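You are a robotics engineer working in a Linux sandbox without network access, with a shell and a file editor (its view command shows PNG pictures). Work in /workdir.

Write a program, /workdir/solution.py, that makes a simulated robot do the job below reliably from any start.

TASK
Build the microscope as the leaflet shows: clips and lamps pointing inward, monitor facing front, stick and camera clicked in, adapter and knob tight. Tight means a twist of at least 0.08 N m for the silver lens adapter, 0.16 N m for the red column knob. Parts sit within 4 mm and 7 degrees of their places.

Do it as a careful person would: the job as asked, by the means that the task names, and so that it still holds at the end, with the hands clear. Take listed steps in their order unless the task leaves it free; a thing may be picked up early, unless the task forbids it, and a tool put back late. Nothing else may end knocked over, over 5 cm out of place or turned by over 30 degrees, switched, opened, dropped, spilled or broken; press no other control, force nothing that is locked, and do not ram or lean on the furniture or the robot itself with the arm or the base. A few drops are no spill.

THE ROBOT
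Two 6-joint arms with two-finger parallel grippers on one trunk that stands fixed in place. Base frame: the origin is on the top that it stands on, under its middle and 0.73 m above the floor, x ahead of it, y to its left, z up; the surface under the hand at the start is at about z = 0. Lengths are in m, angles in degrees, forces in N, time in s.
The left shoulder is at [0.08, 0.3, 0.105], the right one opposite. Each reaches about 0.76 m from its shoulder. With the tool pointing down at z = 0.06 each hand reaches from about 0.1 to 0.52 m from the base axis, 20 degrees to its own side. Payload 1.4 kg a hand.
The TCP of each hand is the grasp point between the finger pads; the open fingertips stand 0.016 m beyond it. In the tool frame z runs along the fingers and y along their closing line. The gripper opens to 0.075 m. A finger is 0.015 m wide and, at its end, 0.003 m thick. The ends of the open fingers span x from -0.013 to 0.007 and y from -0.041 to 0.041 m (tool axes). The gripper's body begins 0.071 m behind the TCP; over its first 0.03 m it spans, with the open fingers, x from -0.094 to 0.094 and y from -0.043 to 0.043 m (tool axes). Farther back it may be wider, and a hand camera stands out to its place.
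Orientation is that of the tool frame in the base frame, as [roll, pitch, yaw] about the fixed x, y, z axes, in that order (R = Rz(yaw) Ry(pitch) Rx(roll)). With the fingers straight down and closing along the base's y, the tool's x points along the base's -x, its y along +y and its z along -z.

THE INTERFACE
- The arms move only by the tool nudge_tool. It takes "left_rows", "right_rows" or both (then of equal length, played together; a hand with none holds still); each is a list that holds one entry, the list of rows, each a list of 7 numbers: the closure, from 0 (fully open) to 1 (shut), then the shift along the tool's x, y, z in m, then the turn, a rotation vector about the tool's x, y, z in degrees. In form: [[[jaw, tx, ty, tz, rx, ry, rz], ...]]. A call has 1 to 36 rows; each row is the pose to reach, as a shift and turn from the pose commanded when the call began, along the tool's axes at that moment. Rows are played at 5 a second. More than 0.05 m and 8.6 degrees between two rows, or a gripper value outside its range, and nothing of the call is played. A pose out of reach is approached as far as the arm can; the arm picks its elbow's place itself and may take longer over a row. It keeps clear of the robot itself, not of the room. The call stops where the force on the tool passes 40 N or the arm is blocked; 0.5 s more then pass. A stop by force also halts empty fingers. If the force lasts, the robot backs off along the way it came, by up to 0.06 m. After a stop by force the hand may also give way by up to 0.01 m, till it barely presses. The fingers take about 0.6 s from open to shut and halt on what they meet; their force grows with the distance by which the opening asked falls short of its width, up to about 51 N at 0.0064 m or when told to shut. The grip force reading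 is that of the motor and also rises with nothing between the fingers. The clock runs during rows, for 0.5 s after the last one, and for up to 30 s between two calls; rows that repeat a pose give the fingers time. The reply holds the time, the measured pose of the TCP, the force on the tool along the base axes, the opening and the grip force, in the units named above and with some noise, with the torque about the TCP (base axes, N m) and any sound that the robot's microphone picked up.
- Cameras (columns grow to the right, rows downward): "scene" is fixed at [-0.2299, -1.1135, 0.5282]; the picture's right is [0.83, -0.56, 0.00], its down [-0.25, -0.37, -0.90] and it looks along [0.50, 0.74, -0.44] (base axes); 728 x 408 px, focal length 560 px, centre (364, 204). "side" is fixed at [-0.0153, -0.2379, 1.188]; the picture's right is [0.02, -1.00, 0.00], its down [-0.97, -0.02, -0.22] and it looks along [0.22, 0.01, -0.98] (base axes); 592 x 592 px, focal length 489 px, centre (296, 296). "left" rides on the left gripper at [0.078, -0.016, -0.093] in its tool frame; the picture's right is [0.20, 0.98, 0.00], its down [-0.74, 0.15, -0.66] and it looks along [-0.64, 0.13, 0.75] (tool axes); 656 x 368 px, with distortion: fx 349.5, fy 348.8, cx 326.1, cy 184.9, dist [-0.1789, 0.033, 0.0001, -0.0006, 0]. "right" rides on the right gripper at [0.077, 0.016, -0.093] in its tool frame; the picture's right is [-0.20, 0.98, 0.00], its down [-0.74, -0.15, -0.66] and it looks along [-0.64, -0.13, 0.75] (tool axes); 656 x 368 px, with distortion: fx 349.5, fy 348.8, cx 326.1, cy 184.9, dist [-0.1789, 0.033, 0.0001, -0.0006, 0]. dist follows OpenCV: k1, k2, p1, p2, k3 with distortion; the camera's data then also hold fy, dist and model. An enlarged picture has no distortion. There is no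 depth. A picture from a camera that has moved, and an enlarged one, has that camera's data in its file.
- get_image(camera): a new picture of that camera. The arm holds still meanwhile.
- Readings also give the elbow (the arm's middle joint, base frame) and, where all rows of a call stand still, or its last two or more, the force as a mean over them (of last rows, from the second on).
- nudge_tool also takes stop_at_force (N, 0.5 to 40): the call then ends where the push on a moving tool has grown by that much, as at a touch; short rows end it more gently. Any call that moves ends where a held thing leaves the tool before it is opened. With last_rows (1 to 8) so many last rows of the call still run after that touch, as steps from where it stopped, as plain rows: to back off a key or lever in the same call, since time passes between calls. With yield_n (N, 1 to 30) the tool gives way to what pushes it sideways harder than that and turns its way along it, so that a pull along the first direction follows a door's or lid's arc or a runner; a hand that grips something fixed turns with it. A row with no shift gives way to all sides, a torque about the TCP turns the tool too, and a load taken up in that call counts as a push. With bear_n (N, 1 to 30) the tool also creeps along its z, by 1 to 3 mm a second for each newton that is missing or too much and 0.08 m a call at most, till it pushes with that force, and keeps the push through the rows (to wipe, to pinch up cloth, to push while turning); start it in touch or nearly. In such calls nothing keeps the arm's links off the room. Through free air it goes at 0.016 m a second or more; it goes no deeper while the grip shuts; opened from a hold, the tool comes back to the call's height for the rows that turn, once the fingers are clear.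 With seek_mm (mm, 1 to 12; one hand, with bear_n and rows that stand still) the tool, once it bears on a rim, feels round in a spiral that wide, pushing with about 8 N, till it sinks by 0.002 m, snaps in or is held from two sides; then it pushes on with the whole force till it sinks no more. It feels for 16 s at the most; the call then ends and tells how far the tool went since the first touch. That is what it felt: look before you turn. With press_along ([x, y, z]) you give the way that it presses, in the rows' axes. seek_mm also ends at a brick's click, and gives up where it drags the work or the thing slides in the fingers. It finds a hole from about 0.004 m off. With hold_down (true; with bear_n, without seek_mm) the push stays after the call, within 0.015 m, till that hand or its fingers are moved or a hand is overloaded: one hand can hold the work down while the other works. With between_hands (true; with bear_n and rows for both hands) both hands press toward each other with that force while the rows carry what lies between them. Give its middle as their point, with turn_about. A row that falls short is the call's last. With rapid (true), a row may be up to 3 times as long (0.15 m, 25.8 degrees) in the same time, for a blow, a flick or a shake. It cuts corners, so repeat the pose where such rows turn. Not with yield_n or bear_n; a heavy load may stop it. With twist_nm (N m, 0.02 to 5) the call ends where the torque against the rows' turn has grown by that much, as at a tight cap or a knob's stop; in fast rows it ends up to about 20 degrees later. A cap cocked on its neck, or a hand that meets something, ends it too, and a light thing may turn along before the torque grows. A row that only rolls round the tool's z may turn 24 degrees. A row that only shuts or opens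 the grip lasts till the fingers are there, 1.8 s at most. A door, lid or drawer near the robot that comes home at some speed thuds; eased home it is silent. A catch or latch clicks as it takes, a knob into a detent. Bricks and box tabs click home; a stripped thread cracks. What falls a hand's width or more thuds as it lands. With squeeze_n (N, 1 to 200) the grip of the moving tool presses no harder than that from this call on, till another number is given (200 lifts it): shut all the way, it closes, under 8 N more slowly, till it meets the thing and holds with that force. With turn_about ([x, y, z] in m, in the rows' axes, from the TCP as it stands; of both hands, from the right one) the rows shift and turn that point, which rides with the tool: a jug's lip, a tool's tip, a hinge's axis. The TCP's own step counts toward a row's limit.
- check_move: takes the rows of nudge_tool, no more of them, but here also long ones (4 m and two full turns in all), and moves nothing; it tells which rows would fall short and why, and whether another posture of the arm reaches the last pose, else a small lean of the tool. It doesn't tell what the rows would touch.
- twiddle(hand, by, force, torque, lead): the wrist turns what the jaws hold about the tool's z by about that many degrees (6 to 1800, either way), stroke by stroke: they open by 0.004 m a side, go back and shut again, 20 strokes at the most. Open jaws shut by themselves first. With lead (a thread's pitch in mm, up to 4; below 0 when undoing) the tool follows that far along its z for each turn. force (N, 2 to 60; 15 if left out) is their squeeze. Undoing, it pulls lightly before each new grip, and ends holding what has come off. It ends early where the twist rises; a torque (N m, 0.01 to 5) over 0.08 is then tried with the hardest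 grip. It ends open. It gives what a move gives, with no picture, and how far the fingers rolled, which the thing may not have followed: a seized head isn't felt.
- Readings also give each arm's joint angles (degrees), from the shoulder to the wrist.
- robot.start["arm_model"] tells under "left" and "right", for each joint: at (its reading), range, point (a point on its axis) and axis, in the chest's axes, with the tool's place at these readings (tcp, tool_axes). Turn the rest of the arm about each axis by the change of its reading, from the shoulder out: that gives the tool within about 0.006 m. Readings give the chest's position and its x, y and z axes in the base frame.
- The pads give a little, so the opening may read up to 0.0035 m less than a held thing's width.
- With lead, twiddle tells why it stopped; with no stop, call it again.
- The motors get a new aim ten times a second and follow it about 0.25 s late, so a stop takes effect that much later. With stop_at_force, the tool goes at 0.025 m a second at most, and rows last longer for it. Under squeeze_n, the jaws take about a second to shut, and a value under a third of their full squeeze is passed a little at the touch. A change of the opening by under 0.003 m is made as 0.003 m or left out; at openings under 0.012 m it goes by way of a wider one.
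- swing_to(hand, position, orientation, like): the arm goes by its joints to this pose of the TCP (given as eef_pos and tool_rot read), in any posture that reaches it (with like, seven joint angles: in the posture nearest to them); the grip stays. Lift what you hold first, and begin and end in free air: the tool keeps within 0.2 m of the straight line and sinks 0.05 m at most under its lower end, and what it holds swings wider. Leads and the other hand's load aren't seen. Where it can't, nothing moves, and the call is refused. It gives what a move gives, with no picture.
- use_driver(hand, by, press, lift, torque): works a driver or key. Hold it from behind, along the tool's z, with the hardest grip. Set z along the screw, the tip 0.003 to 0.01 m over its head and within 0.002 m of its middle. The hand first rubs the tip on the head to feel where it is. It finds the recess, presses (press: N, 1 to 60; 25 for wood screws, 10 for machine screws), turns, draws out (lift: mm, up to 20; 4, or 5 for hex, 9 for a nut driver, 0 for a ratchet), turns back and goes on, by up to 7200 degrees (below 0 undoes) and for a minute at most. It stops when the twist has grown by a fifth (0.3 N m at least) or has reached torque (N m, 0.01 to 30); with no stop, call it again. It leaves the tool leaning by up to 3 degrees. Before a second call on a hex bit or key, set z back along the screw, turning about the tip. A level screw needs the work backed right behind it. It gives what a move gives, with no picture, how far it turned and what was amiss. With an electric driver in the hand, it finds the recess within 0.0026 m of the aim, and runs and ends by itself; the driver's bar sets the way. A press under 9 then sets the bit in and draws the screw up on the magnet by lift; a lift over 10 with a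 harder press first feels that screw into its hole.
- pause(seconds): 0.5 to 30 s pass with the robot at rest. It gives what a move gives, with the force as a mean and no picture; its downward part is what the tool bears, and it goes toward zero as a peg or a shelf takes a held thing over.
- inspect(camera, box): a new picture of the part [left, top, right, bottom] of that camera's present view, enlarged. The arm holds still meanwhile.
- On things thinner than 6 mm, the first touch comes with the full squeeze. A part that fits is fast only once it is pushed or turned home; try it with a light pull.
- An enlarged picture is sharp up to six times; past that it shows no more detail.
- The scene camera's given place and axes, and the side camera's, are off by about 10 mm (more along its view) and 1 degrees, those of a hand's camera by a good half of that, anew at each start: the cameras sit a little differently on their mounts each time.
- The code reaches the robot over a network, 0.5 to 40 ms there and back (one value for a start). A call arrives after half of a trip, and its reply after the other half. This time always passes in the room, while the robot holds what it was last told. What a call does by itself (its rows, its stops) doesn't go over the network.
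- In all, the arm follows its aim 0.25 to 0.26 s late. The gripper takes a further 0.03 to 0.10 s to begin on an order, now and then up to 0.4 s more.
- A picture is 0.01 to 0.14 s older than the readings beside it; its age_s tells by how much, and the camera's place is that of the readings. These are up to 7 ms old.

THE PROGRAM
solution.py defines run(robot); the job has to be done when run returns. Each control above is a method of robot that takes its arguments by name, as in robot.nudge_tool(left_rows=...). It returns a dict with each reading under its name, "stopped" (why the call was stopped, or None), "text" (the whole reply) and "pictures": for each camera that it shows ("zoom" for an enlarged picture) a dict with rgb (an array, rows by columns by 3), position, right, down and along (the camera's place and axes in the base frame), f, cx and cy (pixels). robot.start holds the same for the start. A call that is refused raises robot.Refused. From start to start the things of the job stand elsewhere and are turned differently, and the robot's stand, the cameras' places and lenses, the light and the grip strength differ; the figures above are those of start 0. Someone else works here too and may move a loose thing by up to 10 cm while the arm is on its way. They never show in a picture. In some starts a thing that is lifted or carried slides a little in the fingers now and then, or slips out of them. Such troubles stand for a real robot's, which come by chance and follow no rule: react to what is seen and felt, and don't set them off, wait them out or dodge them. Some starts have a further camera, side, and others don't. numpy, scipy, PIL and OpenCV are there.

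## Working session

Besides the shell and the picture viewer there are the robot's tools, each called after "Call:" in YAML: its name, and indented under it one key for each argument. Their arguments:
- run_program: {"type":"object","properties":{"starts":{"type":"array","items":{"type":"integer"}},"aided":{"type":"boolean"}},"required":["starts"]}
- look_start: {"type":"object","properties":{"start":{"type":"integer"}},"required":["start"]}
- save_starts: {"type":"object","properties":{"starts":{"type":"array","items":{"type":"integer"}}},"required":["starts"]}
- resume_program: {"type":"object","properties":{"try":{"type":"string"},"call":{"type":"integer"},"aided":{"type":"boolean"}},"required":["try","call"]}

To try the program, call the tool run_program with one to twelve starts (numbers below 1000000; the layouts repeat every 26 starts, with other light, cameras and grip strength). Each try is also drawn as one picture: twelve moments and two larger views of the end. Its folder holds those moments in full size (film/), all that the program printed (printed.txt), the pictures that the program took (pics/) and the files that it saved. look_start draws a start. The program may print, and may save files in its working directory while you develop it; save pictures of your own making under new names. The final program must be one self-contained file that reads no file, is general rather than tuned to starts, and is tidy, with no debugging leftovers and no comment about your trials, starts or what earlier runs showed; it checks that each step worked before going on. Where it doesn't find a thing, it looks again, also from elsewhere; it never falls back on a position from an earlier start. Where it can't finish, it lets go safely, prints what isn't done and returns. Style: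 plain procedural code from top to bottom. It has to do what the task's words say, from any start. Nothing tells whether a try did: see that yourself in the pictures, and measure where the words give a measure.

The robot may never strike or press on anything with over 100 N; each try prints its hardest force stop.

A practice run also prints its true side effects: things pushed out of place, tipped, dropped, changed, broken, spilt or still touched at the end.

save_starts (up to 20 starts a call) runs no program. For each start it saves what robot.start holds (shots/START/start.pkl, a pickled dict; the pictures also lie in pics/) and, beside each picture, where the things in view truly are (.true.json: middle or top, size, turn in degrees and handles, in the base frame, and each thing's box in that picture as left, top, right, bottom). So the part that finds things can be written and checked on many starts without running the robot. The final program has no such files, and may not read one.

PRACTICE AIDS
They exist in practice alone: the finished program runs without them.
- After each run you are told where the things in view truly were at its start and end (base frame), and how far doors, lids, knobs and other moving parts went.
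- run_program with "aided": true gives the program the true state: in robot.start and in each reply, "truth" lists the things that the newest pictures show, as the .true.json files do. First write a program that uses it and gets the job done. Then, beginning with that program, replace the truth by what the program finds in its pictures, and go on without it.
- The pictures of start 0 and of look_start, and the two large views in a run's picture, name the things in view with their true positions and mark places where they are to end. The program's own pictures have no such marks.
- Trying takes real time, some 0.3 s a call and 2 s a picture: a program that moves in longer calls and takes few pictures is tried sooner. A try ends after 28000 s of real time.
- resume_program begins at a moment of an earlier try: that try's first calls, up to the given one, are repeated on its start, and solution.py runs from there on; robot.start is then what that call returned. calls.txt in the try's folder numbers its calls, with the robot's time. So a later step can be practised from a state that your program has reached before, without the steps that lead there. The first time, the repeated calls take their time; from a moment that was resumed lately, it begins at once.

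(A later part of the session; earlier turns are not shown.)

```bash
cd /workdir; cat src/40_arm.py src/50_move.py
```

```text
# ---------------------------------------------------------------------------------------------------
# The arms: kinematics, the gap between read and true joints, and the room that they take up
# ---------------------------------------------------------------------------------------------------

SHOULDERS = {"left": np.array([0.06, 0.3, 0.105]), "right": np.array([0.06, -0.3, 0.105])}
AXES = np.array([(0, 0, 1), (0, 1, 0), (0, 1, 0), (0, 1, 0), (-1, 0, 0), (0, 0, -1)], float)
LINKS = np.array([(0, 0, 0), (0.02, 0, 0), (0, 0, 0.264), (0.245, 0, 0.06), (0, 0, -0.074), (0, 0, 0)])
FINGERS_DOWN = pose(turn=(0, np.pi, 0))
FLANGE = pose((-0.044, 0, -0.1662)) @ FINGERS_DOWN
LOWEST = DEG * np.array([-146, -86, -63, -176, -87, -117])
HIGHEST = DEG * np.array([146, 116, 83, -3, 87, 117])
MASSES = np.array([0, 1.4, 1.0, 0.45, 0.4, 0.75])
MASS_CENTRES = np.array([(0, 0, 0), (0, 0, 0.13), (0.12, 0, 0.05), (0, 0, -0.05), (0, 0, -0.01), (0, 0, -0.08)])
GIVE = DEG * np.array([0, 0.12, 0.05, 0.4, 0.5, 0.3])             # usual bend of each joint per N m
DEAD_BAND = DEG * np.array([0.17, 0.4, 0.38, 0.4, 0.3, 0.35])     # how far a joint trails its aim
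STIFFNESS = np.array([80, 80, 80, 10, 10, 10.0])                   # N m per radian
HOME = DEG * np.array([0, 25, -15, -10, 0, 0])                    # where the readings of the TCP are best
PARKED = {"left": DEG * np.array([70, -22, 8, -48, 0, 0]), "right": DEG * np.array([-70, -22, 8, -48, 0, 0])}
FULL_OPENING = 75.0


def frames(arm, joints):
    """The frames of the six links and of the tool."""
    T, out = arm.foot, []
    for i in range(6):
        T = T @ pose(LINKS[i], np.multiply.outer(joints[..., i], AXES[i]))
        out.append(T)
    return np.stack(out + [T @ FLANGE], -3)


def tool_pose(arm, joints):
    return frames(arm, joints)[..., 6, :, :]


def joints_for(arm, T):
    """The joints that give tool pose(s) T; NaN where they are out of reach."""
    x, y, z, tcp = np.moveaxis((inv(arm.foot) @ T)[..., :3, :], -1, 0)
    wrist = tcp - 0.1662 * z - 0.044 * x
    waist = np.arctan2(wrist[..., 1], wrist[..., 0])
    c, s = np.cos(waist), np.sin(waist)
    swing = -np.arcsin(np.clip(z[..., 1] * c - z[..., 0] * s, -1, 1))
    pitch = np.arctan2(-z[..., 0] * c - z[..., 1] * s, -z[..., 2])
    ahead = np.stack([np.cos(pitch) * c, np.cos(pitch) * s, -np.sin(pitch)], -1)
    roll = np.arctan2((y * ahead).sum(-1), -(x * ahead).sum(-1))
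    out = np.hypot(wrist[..., 0], wrist[..., 1]) - 0.02 + 0.074 * np.sin(pitch)
    up = wrist[..., 2] + 0.074 * np.cos(pitch)
    upper, fore, span = 0.264, np.hypot(0.245, 0.06), np.hypot(out, up)
    with np.errstate(invalid="ignore"):
        shoulder = np.arctan2(out, up) - np.arccos((upper ** 2 + span ** 2 - fore ** 2) / (2 * upper * span))
        elbow = np.arccos((span ** 2 - upper ** 2 - fore ** 2) / (2 * upper * fore)) - np.arctan2(0.245, 0.06)
    return np.stack([waist, shoulder, elbow, pitch - shoulder - elbow, swing, roll], -1)


def gravity_torques(arm, joints):
    F = frames(arm, joints)[..., :6, :, :]
    centres = (F[..., :3, :3] @ MASS_CENTRES[..., None])[..., 0] + F[..., :3, 3]
    moments = np.flip(np.cumsum(np.flip(centres * MASSES[:, None], -2), -2), -2)
    levers = moments - np.cumsum(MASSES[::-1])[::-1, None] * F[..., :3, 3]
    return (np.cross(levers, -9.81 * UP) * (F[..., :3, :3] @ AXES[..., None])[..., 0]).sum(-1)


def jacobian(arm, joints, point):
    """For each joint, how fast a point on the tool moves and turns with it."""
    F = frames(arm, joints)[..., :6, :, :]
    axes = (F[..., :3, :3] @ AXES[..., None])[..., 0]
    return np.concatenate([np.cross(axes, point - F[..., :3, 3]), axes], -1)


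def lean_for(arm, joints, point, force):
    """How far the aim has to lie beyond the joints to push with a force at a point."""
    return (jacobian(arm, joints, point)[..., :3] @ np.asarray(force)[..., None])[..., 0] / STIFFNESS


def present_lean(arm, reply):
    """How far the aim lies beyond the joints, going by the force and torque that the motors tell."""
    wrench = np.r_[reply[arm.hand + "_contact_force"], reply[arm.hand + "_wrist_torque"]]
    return -jacobian(arm, arm.joints, tool_pose(arm, arm.joints)[:3, 3]) @ wrench / STIFFNESS


def true_joints(arm, read):
    return read + arm.offsets + arm.give * gravity_torques(arm, read)


def read_joints(arm, true):
    return true - arm.offsets - arm.give * gravity_torques(arm, true - arm.offsets)


def joint_room(arm, joints):
    """Angle left to the nearest joint limit; negative out of reach."""
    read = joints - arm.offsets
    return np.nan_to_num(np.minimum(read - LOWEST, HIGHEST - read), nan=-1).min(-1)


def swing_is_safe(joints):
    """Whether the wrist is well ahead of the waist's axis, where a tool pose names one posture only."""
    upper, fore, hand = np.moveaxis(np.cumsum(joints[..., 1:4], -1), -1, 0)
    return 0.02 + 0.264 * np.sin(upper) + 0.245 * np.cos(fore) + 0.06 * np.sin(fore) - 0.074 * np.sin(hand) > 0.07


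@lru_cache(8)
def finger_shape(opening):
    """Both fingers and the rail as the hand's camera sees them, in the tool frame."""
    sections = [(15.6, 5.65, -7.3, 0, 2.87), (-11.5, 5.9, -29.6, 0.77, 7.55), (-47.5, 6, -62.2, 3.05, 22.4),
                (-70, 6, -96, 3.05, 24)]
    solids = [block(-94, 7, -43, 43, -90, -68, edges="")]
    for side in (1, -1):
        rims = [MM * np.array([(x, side * (opening / 2 + y), z) for x, y in
                               ((front, inner), (front, outer), (back, outer), (back, inner))])
                for z, front, back, inner, outer in sections]
        for a, b, edges in zip(rims, rims[1:], ([(1, 5), (3, 7), (0, 1), (0, 3)], [(1, 5), (3, 7)], [])):
            c = np.vstack([a, b])
            solids.append(solid(c, [(c[i], c[j]) for i, j in edges]))
    return shape(*solids, step=1 * MM)


@lru_cache(64)
def arm_balls(hand, opening):
    """Balls (link, x, y, z, radius) that wrap an arm, all but the last 5 mm of its fingers."""
    balls = [(1, 0, 0, z, 44) for z in (130, 175, 220, 264)] + [(2, x, 0, 60, 40) for x in range(35, 246, 35)]
    balls += [(3, 0, 0, 0, 46), (3, 62, 0, -20, 38), (3, 66, 0, -74, 50), (4, 0, 0, 8, 40)]
    balls += [(6, -44, 0, z, 36) for z in (-100, -120, -140, -160)] + [(6, -82, 0, -100, 24)]
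    balls += [(6, x, y, -80, 16) for x in (-86, -65, -44, -23, -3) for y in (-32, -11, 11, 32)]
    side = 1 if hand == "right" else -1
    balls += [(6, -15 + 96 * t, side * 17 * t, -120 + 20 * t, 12) for t in np.linspace(0.15, 0.85, 6)]
    balls += [(6, 81, side * 17, -101, 20)]
    for z, back, inner, outer in ((9.5, -12, 0, 4), (2, -19, 0.3, 5.2), (-6, -25, 0.6, 6.6), (-15, -33, 1, 9),
                                  (-25, -42, 1.6, 13), (-36, -53, 2.3, 18), (-48, -72, 3, 22.5), (-61, -96, 3, 24)):
        r = (outer - inner) / 2
        for x in np.linspace(6 - r, back + r, 2 + int((6 - back) / (8 + r))):
            balls += [(6, x, way * (opening / 2 + inner + r), z, r) for way in (1, -1)]
    return np.array(balls) * [1, MM, MM, MM, MM]


def placed_balls(arm, joints, opening, load=None):
    """Centres and radii of the balls round an arm, and round its load, at each row of joints."""
    balls = arm_balls(arm.hand, opening)
    if load:
        S = shape_of(load.name)
        skin = apply(load.pose, np.vstack([S.corners[::2], S.points[::8], S.inside[::3]]))
        balls = np.vstack([balls, np.c_[np.full(len(skin), 6), skin, np.zeros(len(skin))]])
    F = frames(arm, joints)
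    centres = [apply(F[..., link, :, :], balls[balls[:, 0] == link, 1:4]) for link in range(7)]
    return np.concatenate(centres, -2), balls[:, 4]


def other_arm(arm):
    return arm.job.arms["left" if arm.hand == "right" else "right"]


def own_clearance(arm, joints, opening):
    """How far the hand is from the distance that the robot keeps to its feet and to its upper arm."""
    guards = MM * np.array([(86, 20 if arm.hand == "right" else -20, -105, 82)] + [
        (x, side * (opening / 2 + y), z, keep) for side in (1, -1)
        for x, y, z, keep in ((3, 2, 7, 71), (-29, 11, -23, 93), (-6, 27, -49, 90))])
    F = frames(arm, joints)
    centres = apply(F[..., 6, :, :], guards[:, :3])
    feet = [(centres - either.foot[:3, 3], -0.085, 0, 0) for either in arm.job.arms.values()]
    return np.min([np.linalg.norm(p - np.clip(p[..., 2:], low, high) * UP, axis=-1) - guards[:, 3] + slimmer
                   for p, low, high, slimmer in feet + [(apply(inv(F[..., 1, :, :]), centres), 0, 0.264, 0.022)]], (0, -1))


def clearance(arm, joints, opening, places, load=None, enough=0.02, beside=None):
    """Free distance round the arm at each row of joints, up to enough. The other arm is at beside, or else parked."""
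    if joints.size > 12000:
        return np.concatenate([clearance(arm, half, opening, places, load, enough, beside) for half in np.array_split(joints, 2)])
    centres, radii = placed_balls(arm, joints.reshape(-1, 6), opening, load)
    free = np.full(len(centres), enough)
    low, high = (centres - radii[:, None]).min(1) - enough, (centres + radii[:, None]).max(1) + enough

    def keep_off(box, distance):
        rows = np.flatnonzero(((high > box[0]) & (low < box[1])).all(1))
        inside = (np.abs(centres[rows] - box.mean(0)) < np.ptp(box, axis=0) / 2 + radii[:, None] + enough).all(2)
        row, ball = np.nonzero(inside)
        if len(row):
            np.minimum.at(free, rows[row], distance(centres[rows[row], ball]) - radii[ball])

    for name, T in places.items():
        S = shape_of(name)
        for solids in [S.solids] if S.visible else [[s] for s in S.solids]:
            corners = apply(T, np.vstack([s.corners for s in solids]))
            keep_off(np.array([corners.min(0), corners.max(0)]), lambda p: distances(apply(inv(T), p), solids))
    other = other_arm(arm)
    theirs, sizes = placed_balls(other, PARKED[other.hand] if beside is None else beside, other.opening)
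    keep_off(np.array([theirs.min(0) - 0.05, theirs.max(0) + 0.05]), lambda p: (cdist(p, theirs) - sizes).min(1))
    return np.minimum(free.reshape(joints.shape[:-1]), own_clearance(arm, joints, opening))


# ---------------------------------------------------------------------------------------------------
# Moving
# ---------------------------------------------------------------------------------------------------

CRUISING_HEIGHT = 0.11                                            # over the tallest loose part


def read_pose(reply, hand):
    turn = Rotation.from_euler("xyz", reply[hand + "_tool_rot"], degrees=True)
    return pose(reply[hand + "_eef_pos"], turn.as_rotvec())


def take_readings(job, reply):
    for arm in job.arms.values():
        arm.read = joints_for(arm.stated, read_pose(reply, arm.hand))
        arm.joints = true_joints(arm, arm.read)
        arm.opening = reply[arm.hand + "_opening"] / MM


def tool(arm):
    return tool_pose(arm, arm.joints)


def send(arm, rows, **options):
    reply = arm.job.robot.nudge_tool(**{arm.hand + "_rows": [np.array(rows).tolist()]}, **options)
    take_readings(arm.job, reply)
    heard = str(reply.get("heard"))
    arm.job.snaps += len(re.findall("snap|click", heard)) - heard.count("pop")
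    return reply


def play(arm, path, lean=0, **options):
    """Plays rows of true joints. Each joint's aim is led by its dead band in the way that it moves, and by lean."""
    lead, last, aims = np.clip(arm.aim - arm.read, -DEAD_BAND, DEAD_BAND), arm.read, [arm.aim]
    for joints, extra in zip(read_joints(arm, np.array(path)), np.broadcast_to(lean, np.shape(path))):
        lead, last = np.clip(lead + 4 * (joints - last), -DEAD_BAND, DEAD_BAND), joints
        aims += list(joint_line(arm, aims[-1], np.clip(joints + lead + extra, LOWEST, HIGHEST), 0.04))
    for first in range(1, len(aims), 36):
        steps = to_vector(inv(tool_pose(arm.stated, arm.aim)) @ tool_pose(arm.stated, np.array(aims[first:first + 36])))
        reply = send(arm, [[1 - arm.jaw / FULL_OPENING, *step[:3], *step[3:] / DEG] for step in steps], **options)
        if reply["stopped"] or "out of reach" in reply["text"]:
            arm.aim = arm.read if reply["stopped"] else arm.read + present_lean(arm, reply)
            break
        arm.aim = aims[first + len(steps) - 1]
    return reply


def play_freely(arm, path):
    """Plays rows that should touch nothing. There the aim can be no farther off than the joints' friction explains."""
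    if play(arm, path)["stopped"]:
        raise Trouble("the arm was stopped on its way")
    arm.aim = arm.read + np.clip(arm.aim - arm.read, -1.5 * DEAD_BAND, 1.5 * DEAD_BAND)


def set_jaw(arm, opening, **options):
    """Moves the fingers alone."""
    if opening == arm.jaw and not options:
        return
    arm.jaw = float(np.clip(opening, 0, FULL_OPENING))
    row = [1 - arm.jaw / FULL_OPENING, 0, 0, 0, 0, 0, 0]
    send(arm, [row] * 3, **options)


def joint_line(arm, start, goal, step=0.03):
    """Rows from start to goal, straight in the joints."""
    T = tool_pose(arm, np.linspace(start, goal, 9))
    moves = to_vector(inv(T[:-1]) @ T[1:])
    longest = max(np.linalg.norm(moves[:, :3], axis=1).max() / step, np.linalg.norm(moves[:, 3:], axis=1).max() / (3.5 * step))
    return np.linspace(start, goal, 2 + int(8 * longest))[1:]


def nearest_joints(arm, T, start):
    """The joints within the limits that come nearest to a tool pose; the tool leans sooner than it leaves its place."""
    low, high = LOWEST + arm.offsets + DEG, HIGHEST + arm.offsets - DEG
    return least_squares(lambda joints: to_vector(inv(T) @ tool_pose(arm, joints)) * (1, 1, 1, 0.02, 0.02, 0.02) / MM,
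                         np.clip(start, low, high), bounds=(low, high), max_nfev=15).x


def straight_line(arm, goal, step=0.01):
    """Rows that take the tool straight to a pose, or as near as the joints allow."""
    start = tool(arm)
    move = to_vector(inv(start) @ goal)
    count = 1 + int(max(np.linalg.norm(move[:3]) / step, np.linalg.norm(move[3:]) / (5 * step)))
    path = [arm.joints]
    for T in start @ from_vector(np.linspace(0 * move, move, count + 1)[1:]):
        joints = joints_for(arm, T)
        path.append(joints if joint_room(arm, joints) > 0 else nearest_joints(arm, T, path[-1]))
    return np.array(path[1:])


def glide(arm, goal, step=0.01, within=None):
    """Goes straight to a pose and, given a tolerance in mm, corrects until the tool is that near."""
    for _ in range(7):
        play_freely(arm, straight_line(arm, goal, step))
        miss = to_vector(inv(tool(arm)) @ goal)
        if not within or np.linalg.norm(miss * [1, 1, 1, 0.06, 0.06, 0.06]) < within * MM:
            return
    if np.linalg.norm(miss[:3]) > 6 * MM:
        raise Trouble("the hand does not get to its place")


def obstacles(arm):
    return {name: T for name, T in arm.job.places.items() if not (arm.load and name == arm.load.name)}


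def room_at(arm, joints):
    return clearance(arm, joints, arm.opening, obstacles(arm), arm.load, beside=other_arm(arm).joints)


def route(arm, goal, widening=0.03):
    """Corners of a free way to the goal's joints, well over the table, found by growing a tree from either end."""
    if not np.isfinite(goal).all():
        raise Trouble("a pose is out of reach")
    rng, ends = arm.job.rng, np.array([arm.joints, goal])
    at_ends = room_at(arm, ends)

    def free(a, b):
        path = joint_line(arm, a, b, 0.012)
        from_ends = np.linalg.norm(path[:, None] - ends, axis=-1)
        wanted = np.minimum(0.015, (at_ends - 1.5 * MM + widening * from_ends).min(1))
        return (room_at(arm, path) > wanted).all()

    def above(end):
        centres, radii = placed_balls(arm, end, arm.opening, arm.load)
        missing = CRUISING_HEIGHT - (centres[:, 2] - radii).min()
        higher = nearest_joints(arm, raised(tool_pose(arm, end), missing), end) if missing > 0.01 else end
        return [end, higher] if missing > 0.01 and swing_is_safe(higher) and free(end, higher) else [end]

    leaving, arriving = above(ends[0]), above(ends[1])[::-1]
    if free(leaving[-1], arriving[0]):
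        return leaving[1:] + arriving
    trees = [[leaving[-1:]], [arriving[:1]]]
    for trial in range(600):
        mine, theirs = trees[trial % 2], trees[1 - trial % 2]
        branch = mine[rng.integers(len(mine))]
        pull = rng.uniform() * (theirs[0][0] - branch[-1]) * rng.integers(2)
        corner = branch[-1] + pull + 0.6 * rng.uniform(0.25, 1) ** 2 * (rng.normal(size=6) * 0.6 - [0, 0.5, 0.5, 0, 0, 0])
        corner = np.clip(corner, LOWEST + arm.offsets + 3 * DEG, HIGHEST + arm.offsets - 3 * DEG)
        if swing_is_safe(corner) and free(branch[-1], corner):
            mine.append(branch + [corner])
            for other in sorted(theirs, key=lambda b: np.linalg.norm(b[-1] - corner))[:2]:
                if free(corner, other[-1]):
                    way = (mine[-1] + other[::-1])[::1 if trial % 2 == 0 else -1]
                    for i in range(len(way) - 2, 0, -1):
                        if free(way[i - 1], way[i + 1]):
                            del way[i]
                    return leaving[1:] + way[1:-1] + arriving
    if widening < 0.005:
        raise Trouble("no free way was found")
    return route(arm, goal, widening / 3)


def travel(arm, goal):
    corners = [arm.joints] + route(arm, goal)
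    play_freely(arm, np.vstack([joint_line(arm, a, b) for a, b in zip(corners, corners[1:])] + [goal]))


def rise(arm, height=0.3):
    play_freely(arm, straight_line(arm, raised(tool(arm), max(0, height - tool(arm)[2, 3])), 0.015))
```

```bash
cd /workdir; cat src/60_sight.py; cat src/80_plan.py
```

```text
# ---------------------------------------------------------------------------------------------------
# Fitting shapes to pictures. Here poses and points are in the camera's frame.
# ---------------------------------------------------------------------------------------------------

def project(pic, points):
    return points[..., :2] / np.maximum(points[..., 2:], 1e-3) * pic.f + pic.centre


def ray_span(planes, eye, rays, grow):
    """Where each ray enters and leaves a convex solid."""
    slope = rays @ planes[:, :3].T
    t = (grow - planes[:, 3] - planes[:, :3] @ eye) / np.where(np.abs(slope) < 1e-12, 1e-12, slope)
    return np.where(slope <= -1e-12, t, 0).max(1), np.where(slope > -1e-12, t, 1).min(1)


def hidden(points, things):
    """Which points lie behind any of the things, each a shape, its pose and a margin."""
    out = np.zeros(len(points), bool)
    for S, T, grow in things:
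        eye, rays = inv(T)[:3, 3], points @ T[:3, :3]
        for s in S.solids:
            enter, leave = ray_span(s.planes, eye, rays, grow)
            hit = leave > enter
            for hole in s.holes if hit.any() else ():
                first, last = ray_span(hole.planes, eye, rays, 0.2 * MM)
                hit &= (first > enter) | (last < leave)
            out |= hit
    return out


def behind(points, balls):
    """Which points lie behind any of the balls (x, y, z, radius)."""
    shares = np.clip(points @ balls[:, :3].T / (points ** 2).sum(1, keepdims=True), 0, 1)
    return (np.linalg.norm(shares[..., None] * points[:, None] - balls[:, :3], axis=-1) < balls[:, 3]).any(1)


def outline(S, eye):
    """A shape's edge points and their directions, with the flanks of its drums as seen from the eye."""
    points, ways = [S.points], [S.ways]
    for frame, ((r0, z0), (r1, z1)) in S.flanks:
        x, y, z = apply(inv(frame), [eye])[0]
        ratio = (r0 + (r1 - r0) * (z - z0) / (z1 - z0)) / np.hypot(x, y)
        for angle in np.arctan2(y, x) + np.arccos(ratio) * np.array([1, -1]) if abs(ratio) < 1 else ():
            a, b = apply(frame, [(r * np.cos(angle), r * np.sin(angle), h) for r, h in ((r0, z0), (r1, z1))])
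            n = max(3, int(abs(z1 - z0) / S.step))
            points.append(np.linspace(a, b, n + 2)[1:-1])
            ways.append(np.tile((b - a) / np.linalg.norm(b - a), (n, 1)))
    return np.vstack(points), np.vstack(ways)


def in_frame(pic, points, border=4):
    pixels = project(pic, points)
    return (points[..., 2] > 0.01) & (pixels > border).all(-1) & (pixels < pic.size - 1 - border).all(-1)


def visible_edges(pic, S, T, others):
    """The edge points that should show, in the shape's frame, and their normals in the picture."""
    points, ways = outline(S, inv(T)[:3, 3])
    C, D = apply(T, points), ways @ T[:3, :3].T
    along = D[:, :2] - C[:, :2] * D[:, 2:] / np.maximum(C[:, 2:], 1e-3)
    length = np.linalg.norm(along, axis=1)
    keep = np.flatnonzero(in_frame(pic, C) & (length > 0.15))
    keep = keep[~hidden(C[keep], [(S, T, -0.15 * MM), *others]) & ~behind(C[keep], pic.other_arm)]
    return points[keep], np.c_[-along[keep, 1], along[keep, 0]] / length[keep, None]


def nearest_edges(pic, pixels, normals, reach):
    """For each point the distance along its normal to the likeliest edge, and that edge's strength."""
    steps = np.arange(-reach - 2, reach + 3)
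    line = pixels[:, None] + steps[:, None] * normals[:, None]
    grids = [(line + k * normals[:, None, ::-1] * [1, -1]).astype(np.float32) for k in range(-2, 3)]
    colour = np.mean([cv2.remap(pic.soft, g, None, cv2.INTER_LINEAR, borderMode=cv2.BORDER_REPLICATE) for g in grids], 0)
    slope = np.sqrt(((colour[:, 2:] - colour[:, :-2]) ** 2).mean(2))
    a, b, c = slope[:, :-2], slope[:, 1:-1], slope[:, 2:]
    offsets = steps[2:-2] + np.clip(0.5 * (a - c) / np.minimum(a - 2 * b + c, -1e-6), -0.5, 0.5)
    contrast = b / (2 + 0.05 * colour[:, 2:-2].mean(2))
    strength = np.where((b >= a) & (b > c) & (contrast > 0.6), contrast ** 2 / (contrast ** 2 + 4), 0)
    best = np.arange(len(pixels)), (strength * np.exp(-2 * (offsets / reach) ** 2)).argmax(1)
    return offsets[best], strength[best]


def edge_slopes(pic, T, points, normals):
    """How far each edge moves in the picture for a small change of the pose."""
    C = apply(T, points)
    g = np.c_[normals, -(normals * C[:, :2]).sum(1) / C[:, 2]] * pic.f / C[:, 2:] @ T[:3, :3]
    return np.c_[g, np.cross(points, g)]


def refine(pic, S, T, guess, cover, others, reaches=(8, 5, 3, 2)):
    """Pulls a pose onto the nearest edges. Gives the pose, the share of edges met and the information gained."""
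    prior = inv(cover)
    for reach in reaches:
        points, normals = visible_edges(pic, S, T, others)
        if len(points) < 12:
            return T, 0.0, np.zeros((6, 6))
        pixels = project(pic, apply(T, points))
        offsets, strength = nearest_edges(pic, pixels, normals, reach)
        for scale in reach * np.array([0.5, 0.25, 0.25]):
            error = offsets + ((pixels - project(pic, apply(T, points))) * normals).sum(1)
            weight = strength / (1 + (error / scale) ** 2) ** 2 / reach ** 2
            J = edge_slopes(pic, T, points, normals)
            info = J.T @ (J * weight[:, None])
            T = T @ from_vector(np.linalg.solve(info + prior, J.T @ (weight * error) - prior @ to_vector(inv(guess) @ T)))
    return T, float(np.mean(strength * np.exp(-0.5 * error ** 2))), info


@lru_cache(16)
def edge_maps(pic, width):
    """For each of 12 directions, how strong an edge (0 to 255) lies within that many pixels."""
    if width:
        box = np.ones((width + 1, width + 1))
        return np.array([cv2.blur(cv2.dilate(m, box), box.shape) for m in edge_maps(pic, 0)])
    gx, gy = (cv2.Sobel(pic.soft, -1, dx, 1 - dx, scale=0.25) for dx in (1, 0))
    xx, xy, yy = (cv2.blur(m.mean(2), (3, 3)) for m in (gx * gx, gx * gy, gy * gy))
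    power = (xx + yy) / (2 + 0.05 * pic.soft.mean(2)) ** 2
    ways = [(float(np.cos(a)), float(np.sin(a))) for a in np.arange(12) * np.pi / 12]
    shares = np.array([(xx * c * c + 2 * xy * c * s + yy * s * s) / (xx + yy + 1e-6) for c, s in ways])
    return np.clip(255 * shares ** 6 * power / (power + 4), 0, 255).astype(np.uint8)


@lru_cache(64)
def colour_map(pic, colour):
    """How well each pixel suits a colour, judged against the table's. Anything but table earns half marks."""
    ratio = np.log((pic.soft + 4) / (pic.table + 4)).astype(np.float32)
    light, red, blue = ratio.mean(2), ratio[..., 0] - ratio[..., 1], ratio[..., 2] - ratio[..., 1]
    table = np.hypot(red, blue) < 0.07
    light -= np.median(light[table]) if table.mean() > 0.05 else 0
    thing = np.maximum((red + blue - 0.14 + 0.13 * np.maximum(-0.55 - light, 0)) / 0.035, (np.abs(red - blue) - 0.3) / 0.06)
    grey = [thing, (0.5 - red) / 0.1, (0.45 - np.abs(blue - red)) / 0.1]
    tests = {"any": [thing], "grey": grey, "dark": [thing, (-0.3 - light) / 0.15], "pale": grey + [(light + 0.45) / 0.15],
             "blue": [(blue - red - 0.45) / 0.12], "red": [(red - 0.75) / 0.12, (blue + 0.15) / 0.1],
             "wood": [(red - 0.35) / 0.07, (-0.1 - blue) / 0.07]}[colour]
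    return 0.5 + 0.25 * (np.tanh(thing / 2) + np.tanh(np.min(tests, 0) / 2))


def sample(pic, image, points, *layer):
    x, y = np.moveaxis(np.clip(project(pic, points) + 0.5, 0, pic.size - 1).astype(int), -1, 0)
    return image[(*layer, y, x)]


def colour_match(pic, S, poses):
    """The share of a shape's inside that is seen in its colour, at each pose."""
    total = sum(sample(pic, colour_map(pic, c), apply(poses, S.inside[S.colours == c])).sum(-1) for c in set(S.colours))
    return total / max(1, len(S.inside))


def fit(pic, S, guess, cover, others, rng):
    """Searches the poses that the covariance allows, narrowing down on the best, and refines those."""
    points, normals = visible_edges(pic, S, guess, others)
    if len(points) < 12:
        return guess, 0.0, np.zeros((6, 6))
    some = rng.permutation(len(points))[:160]
    points, normals = points[some], normals[some]
    ways = np.round(np.arctan2(normals[:, 1], normals[:, 0]) * 12 / np.pi).astype(int) % 12
    root, best = np.linalg.cholesky(cover), np.zeros((1, 6))
    for width, scale, count, keep in ((8, 1.2, 2500, 60), (4, 0.3, 1500, 30), (2, 0.1, 1000, 200)):
        tried = best[rng.integers(len(best), size=count)] + scale * rng.normal(size=(count, 6))
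        tried[0] = 0
        poses = guess @ from_vector(tried @ root.T)
        merit = sample(pic, edge_maps(pic, width), apply(poses, points), ways).mean(1) / 255
        merit = merit + 0.25 * colour_match(pic, S, poses) - 0.002 * (tried ** 2).sum(1)
        best = tried[np.argsort(-merit)[:keep]]
    results = []
    while len(best) and len(results) < 3:
        results.append(refine(pic, S, guess @ from_vector(root @ best[0]), guess, cover, others))
        best = best[np.linalg.norm(best - best[0], axis=1) > 1]
    return max(results, key=lambda r: r[1] + 0.25 * colour_match(pic, S, r[0]))


# ---------------------------------------------------------------------------------------------------
# Choosing grasps that lead from where a part lies to where it goes
# ---------------------------------------------------------------------------------------------------

PAD = MM * np.array([-2, 0, 7])                                   # the spot of the fingers that pinches
TIPS = MM * np.array([(5.7, 0, 15.7), (-7.5, 0, 15.7)])
BACK = pose(np.outer([0, -0.017, -0.035], UP))                    # the way in and out along the fingers
WIDER = 16                                                        # opening beyond a part's width, to come round it
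LOOSER = 10                                                       # the same, to leave it
EXTRA_MOVE = 0.45                                                 # cost of handing a part over or putting it down
YAWS = np.array([at(yaw=yaw) for yaw in range(0, 360, 15)])


def symmetries(name):
    return YAWS[::PARTS[kind_of(name)].turn // 15 or 1]


def above_floor(T, floor=0):
    return raised(T, np.maximum(0, floor + 2 * MM - apply(T, TIPS)[..., 2].min(-1)))


def hand_balls(hand, width, grip):
    """Centres and radii of the balls round an open hand on its way in to a grip."""
    balls = arm_balls(hand, width + WIDER)
    balls = balls[balls[:, 0] == 6]
    return apply(grip @ BACK[::2], balls[:, 1:4]).reshape(-1, 3), np.tile(balls[:, 4], 2)


@lru_cache(None)
def grips_for(kind, hand):
    """The ways to hold a part: tool poses in its frame, the widths pinched and a cost for being second best."""
    found = []
    for cost, width, points, azimuths in PARTS[kind].pinches:
        for point, azimuth, tilt in product(points, azimuths, range(-102, 103, 6)):
            grip = above_floor(at(*point, azimuth - 90) @ pose(turn=(0, tilt * DEG, 0)) @ FINGERS_DOWN @ pose(-PAD))
            centres, radii = hand_balls(hand, width, grip)
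            if (distances(centres, SHAPES[kind].solids) - radii).min() > 4 * MM:
                found.append((grip, width, cost + 0.001 * abs(tilt) + 0.05 * (tilt > 0)))
    poses, widths, costs = map(np.array, zip(*found))
    return Record(poses=poses, widths=widths, costs=costs)


def strain_of(ease):
    return np.where(ease > 0.1, 1.5 * (1 - np.minimum(ease, 1)) ** 2, np.inf)


def strain(arm, tools, openings, places, lift, lean=0):
    """How hard it is to come in to tool poses and lift from them: 0 with room to spare, infinite if it cannot be done.

    On its way in the tool may lean a little to spare a joint, and on its way up by lean degrees."""
    shares = np.array([0.3, 0.6, 1])
    ease = np.where(joint_room(arm, joints_for(arm, tools)) > 0, 1.0, -1)
    tools, openings, near = tools[ease > 0, None], np.broadcast_to(openings, ease.shape)[ease > 0], ease > 0
    joints = joints_for(arm, np.concatenate([tools @ BACK, raised(tools, lift * shares)], 1))
    room = joint_room(arm, joints) / DEG + np.r_[0, 3, 6, lean * shares]
    each = np.where(swing_is_safe(joints), room / 8, -1).min(1)
    for opening in np.unique(openings):
        some = (each > 0.1) & (openings == opening)
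        if some.any():
            each[some] = np.minimum(each[some], clearance(arm, joints[some], opening, places, enough=5 * MM).min(1) / (5 * MM))
    ease[near] = each
    return strain_of(ease)


def twisted(grips, twist):
    """Grips that come in turned by some degrees about the vertical; a light part turns with the closing fingers."""
    pinch = apply(grips, [PAD])[..., 0, :]
    return pose(pinch) @ at(yaw=twist) @ pose(-pinch) @ grips


def strain_on_table(arm, rests, grips, places, twist=0):
    tools = above_floor(rests[:, None] @ twisted(grips.poses, twist))
    tools[np.abs(tools[..., 2, 1]) > 0.25] = np.nan
    return strain(arm, tools, grips.widths + WIDER + abs(twist), places, 0.03, 5) + abs(twist) / 20


def strain_at_goal(arm, goals, grips, widths, step, places):
    """The strain at each of the goals' turns, counting the stroke of a screwed part on from there."""
    tools = goals[:, None] @ grips
    each = strain(arm, tools, widths + LOOSER, places, step.depth + 4 * MM)
    joints = joints_for(arm, tools[np.isfinite(each)])
    pushing = own_clearance(arm, joints + lean_for(arm, joints, goals[0, :3, 3], -step.push * UP), 0)
    each[np.isfinite(each)] += np.clip(-pushing / 0.03, 0, 1)
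    return np.max([np.roll(each, turn, 0) for turn in range(1 + step.stroke // 15)], 0)


def has_room(name, poses, places, margin):
    """At which poses a part keeps a margin to all else but the table."""
    S = shape_of(name)
    skin = apply(poses, np.vstack([S.corners[::2], S.inside[::2]])).reshape(-1, 3)
    gaps = [distances(apply(inv(T), skin), shape_of(other).solids) for other, T in places.items() if other != "table"]
    return np.min(gaps, 0).reshape(len(poses), -1).min(1) > margin


def by_passing(job, name, grips, costs, places):
    """For each hand and grip, the least cost of going on by handing the part over in the air, and how that is done."""
    spots = job.rng.uniform((0.26, -0.15, 0.12), (0.42, 0.15, 0.24), (500, 3))
    leans = job.rng.normal(size=spots.shape) * job.rng.choice((0.25, 0.7), (len(spots), 1))
    meetings = pose(spots, leans) @ YAWS[job.rng.integers(len(YAWS), size=len(spots))]
    meetings, found = meetings[has_room(name, meetings, places, 0.03)][:260], {}
    for giver, taker in permutations(job.arms.values()):
        give, take, after = grips[giver.hand], grips[taker.hand], costs[taker.hand]
        best, moves = found[giver.hand] = np.full(len(give.poses), np.inf), np.full(len(give.poses), None)
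        giving = np.full((len(meetings), len(best)), np.nan)
        hands = [hand_balls(giver.hand, width, grip) for width, grip in zip(give.widths, give.poses)]
        chosen = [j for j in np.argsort(after + job.rng.uniform(0, 0.1, len(after)))[:16] if np.isfinite(after[j])]
        for j, turn in product(chosen, symmetries(name)[::max(1, len(symmetries(name)) // 4)]):
            grip, width = turn @ take.poses[j], take.widths[j]
            receiving = strain(taker, meetings @ grip, width + WIDER, places, 0.02)
            new = (receiving < 0.3) & np.isnan(giving[:, 0])
            giving[new] = strain(giver, meetings[new, None] @ give.poses, give.widths + WIDER, places, 0.02)
            both = np.nan_to_num(giving, nan=np.inf, posinf=np.inf) + receiving[:, None] + after[j] + EXTRA_MOVE
            centres, radii = hand_balls(taker.hand, width, grip)
            for i in np.flatnonzero(both.min(0) < np.minimum(best, costs[giver.hand])):
                gap = (cdist(hands[i][0], centres) - hands[i][1][:, None] - radii).min()
                cost = both[:, i].min() + strain_of(gap / (10 * MM))
                if cost < best[i]:
                    best[i] = cost
                    moves[i] = Record(taker=taker, grip=grip, width=width, place=meetings[both[:, i].argmin()])
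    return found


def resting_places(job, name, places):
    """Up to ten spots where a part can stand, each as its poses at all yaws and which of them are free."""
    if kind_of(name) in PEGS:
        return [(places["holder"] @ CONTENTS["holder"][name] @ YAWS, np.arange(0, 360, 15) % PEGS[kind_of(name)] == 0)]
    spots = [job.places[name][:3, 3] * (1, 1, 0), *job.rng.uniform((0.18, -0.65, 0), (0.45, 0.6, 0), (150, 3))]
    options = ((pose(spot) @ YAWS, has_room(name, pose(spot) @ YAWS, places, 0.025)) for spot in spots)
    return list(islice((option for option in options if option[1].mean() > 0.25), 10))


def by_resting(job, name, grips, costs, places, later):
    """The same for putting the part down, to be taken anew when things stand at their later places."""
    found = {hand: (np.full(len(g.poses), np.inf), np.full(len(g.poses), None)) for hand, g in grips.items()}
    alike = len(symmetries(name))
    for rests, free in resting_places(job, name, places):
        retaking = {hand: strain_on_table(job.arms[hand], rests, g, later) for hand, g in grips.items()}
        after = np.min([(retaking[hand] + costs[hand] + g.costs / 5).min(1) for hand, g in grips.items()], 0)
        after = np.where(free, np.tile(after.reshape(alike, -1).min(0), alike), np.inf)
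        for hand, (best, moves) in found.items():
            putting = retaking[hand] if later is places else strain_on_table(job.arms[hand], rests, grips[hand], places)
            total = putting + after[:, None] + EXTRA_MOVE
            for i in np.flatnonzero(total.min(0) < best):
                best[i], moves[i] = total[:, i].min(), Record(taker=None, place=rests[total[:, i].argmin()])
    return found


def holder_of(job, name):
    return next((arm for arm in job.arms.values() if arm.load and arm.load.name == name), None)


def strain_to_take(job, name, grips, places):
    """For each hand the cost of each grip on a lying part, by twist, by the part's turn and by grip."""
    rests, others = places[name] @ symmetries(name), {other: T for other, T in places.items() if other != name}
    return {hand: np.array([strain_on_table(job.arms[hand], rests, g, others, twist) for twist in twists_for(name)]) + g.costs / 5
            for hand, g in grips.items()}


def twists_for(name):
    return (0, 7, -7, 14, -14, 21, -21) if name == "monitor" else (0,)


def plan_moves(job, name, step, later=None):
    """How to take a part so that it can go into its seat, and what to do with it first where no one grasp does well.

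    Given the places that things will have later, the plan is to put the part down where it will be easy to take."""
    places = {other: T for other, T in job.places.items() if other != name}
    then = {other: T for other, T in later.items() if other != name} if later else places
    grips, holder, turns = {hand: grips_for(kind_of(name), hand) for hand in job.arms}, holder_of(job, name), symmetries(name)
    if holder:
        g = grips[holder.hand]
        grips[holder.hand] = Record(poses=np.r_[[holder.load.grip], g.poses], widths=np.r_[holder.load.width, g.widths],
                                    costs=np.r_[0, g.costs])
        taking = {holder.hand: np.r_[0, g.costs + np.inf][None, None]}
    else:
        taking = strain_to_take(job, name, grips, job.places)
    goals = then[step.parent] @ step.seat @ turns
    costs = {hand: strain_at_goal(job.arms[hand], goals, g.poses, g.widths, step, then).min(0) + g.costs
             for hand, g in grips.items()}
    moves = {hand: np.full(len(g.poses), None) for hand, g in grips.items()}
    for count in range(1, 5):
        if not later and min((taking[hand] + costs[hand]).min() for hand in taking) < 0.2 + EXTRA_MOVE * (1 if count < 3 else 2.6):
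            break
        found = by_passing(job, name, grips, costs, then) if count % 2 else by_resting(job, name, grips, costs, places, then)
        for hand, (new, how) in found.items():
            better = (new < costs[hand]) | bool(later and count == 2)
            costs[hand], moves[hand] = np.where(better, new, costs[hand]), np.where(better, how, moves[hand])
        if later and count == 2:
            break
    hand = min(taking, key=lambda hand: (taking[hand] + costs[hand]).min())
    total = taking[hand] + costs[hand]
    twist, turn, i = np.unravel_index(total.argmin(), total.shape)
    return Record(cost=total.min(), arm=job.arms[hand], name=name, place=job.places[name] @ turns[turn], move=moves[hand][i],
                  grip=grips[hand].poses[i], width=grips[hand].widths[i], twist=twists_for(name)[twist])


def waiting(job, step, done=None):
    """The parts that could serve for a step."""
    return [name for name in job.places if kind_of(name) == step.kind and name not in (job.done if done is None else done)]


def places_after(job, count):
    """Where things will be once so many steps are done."""
    places, done = dict(job.places), list(job.done)
    for step in LEAFLET[len(done):count]:
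        done.append(waiting(job, step, done)[0])
        places[done[-1]] = places[step.parent] @ step.seat
    return places


def shut_in(job):
    """The parts of later steps that the next step would make much harder to take, each with the number of its step."""
    now = len(job.done)
    for number, step in enumerate(LEAFLET):
        if step.kind != LEAFLET[now].kind and number > now and len(waiting(job, step)) == 1:
            name, = waiting(job, step)
            grips = {hand: grips_for(step.kind, hand) for hand in job.arms}

            def least(count):
                return min(costs.min() for costs in strain_to_take(job, name, grips, places_after(job, count)).values())

            if least(number) > 0.3 and min(least(number), least(now + 1)) > least(now) + 0.25:
                yield name, number
```

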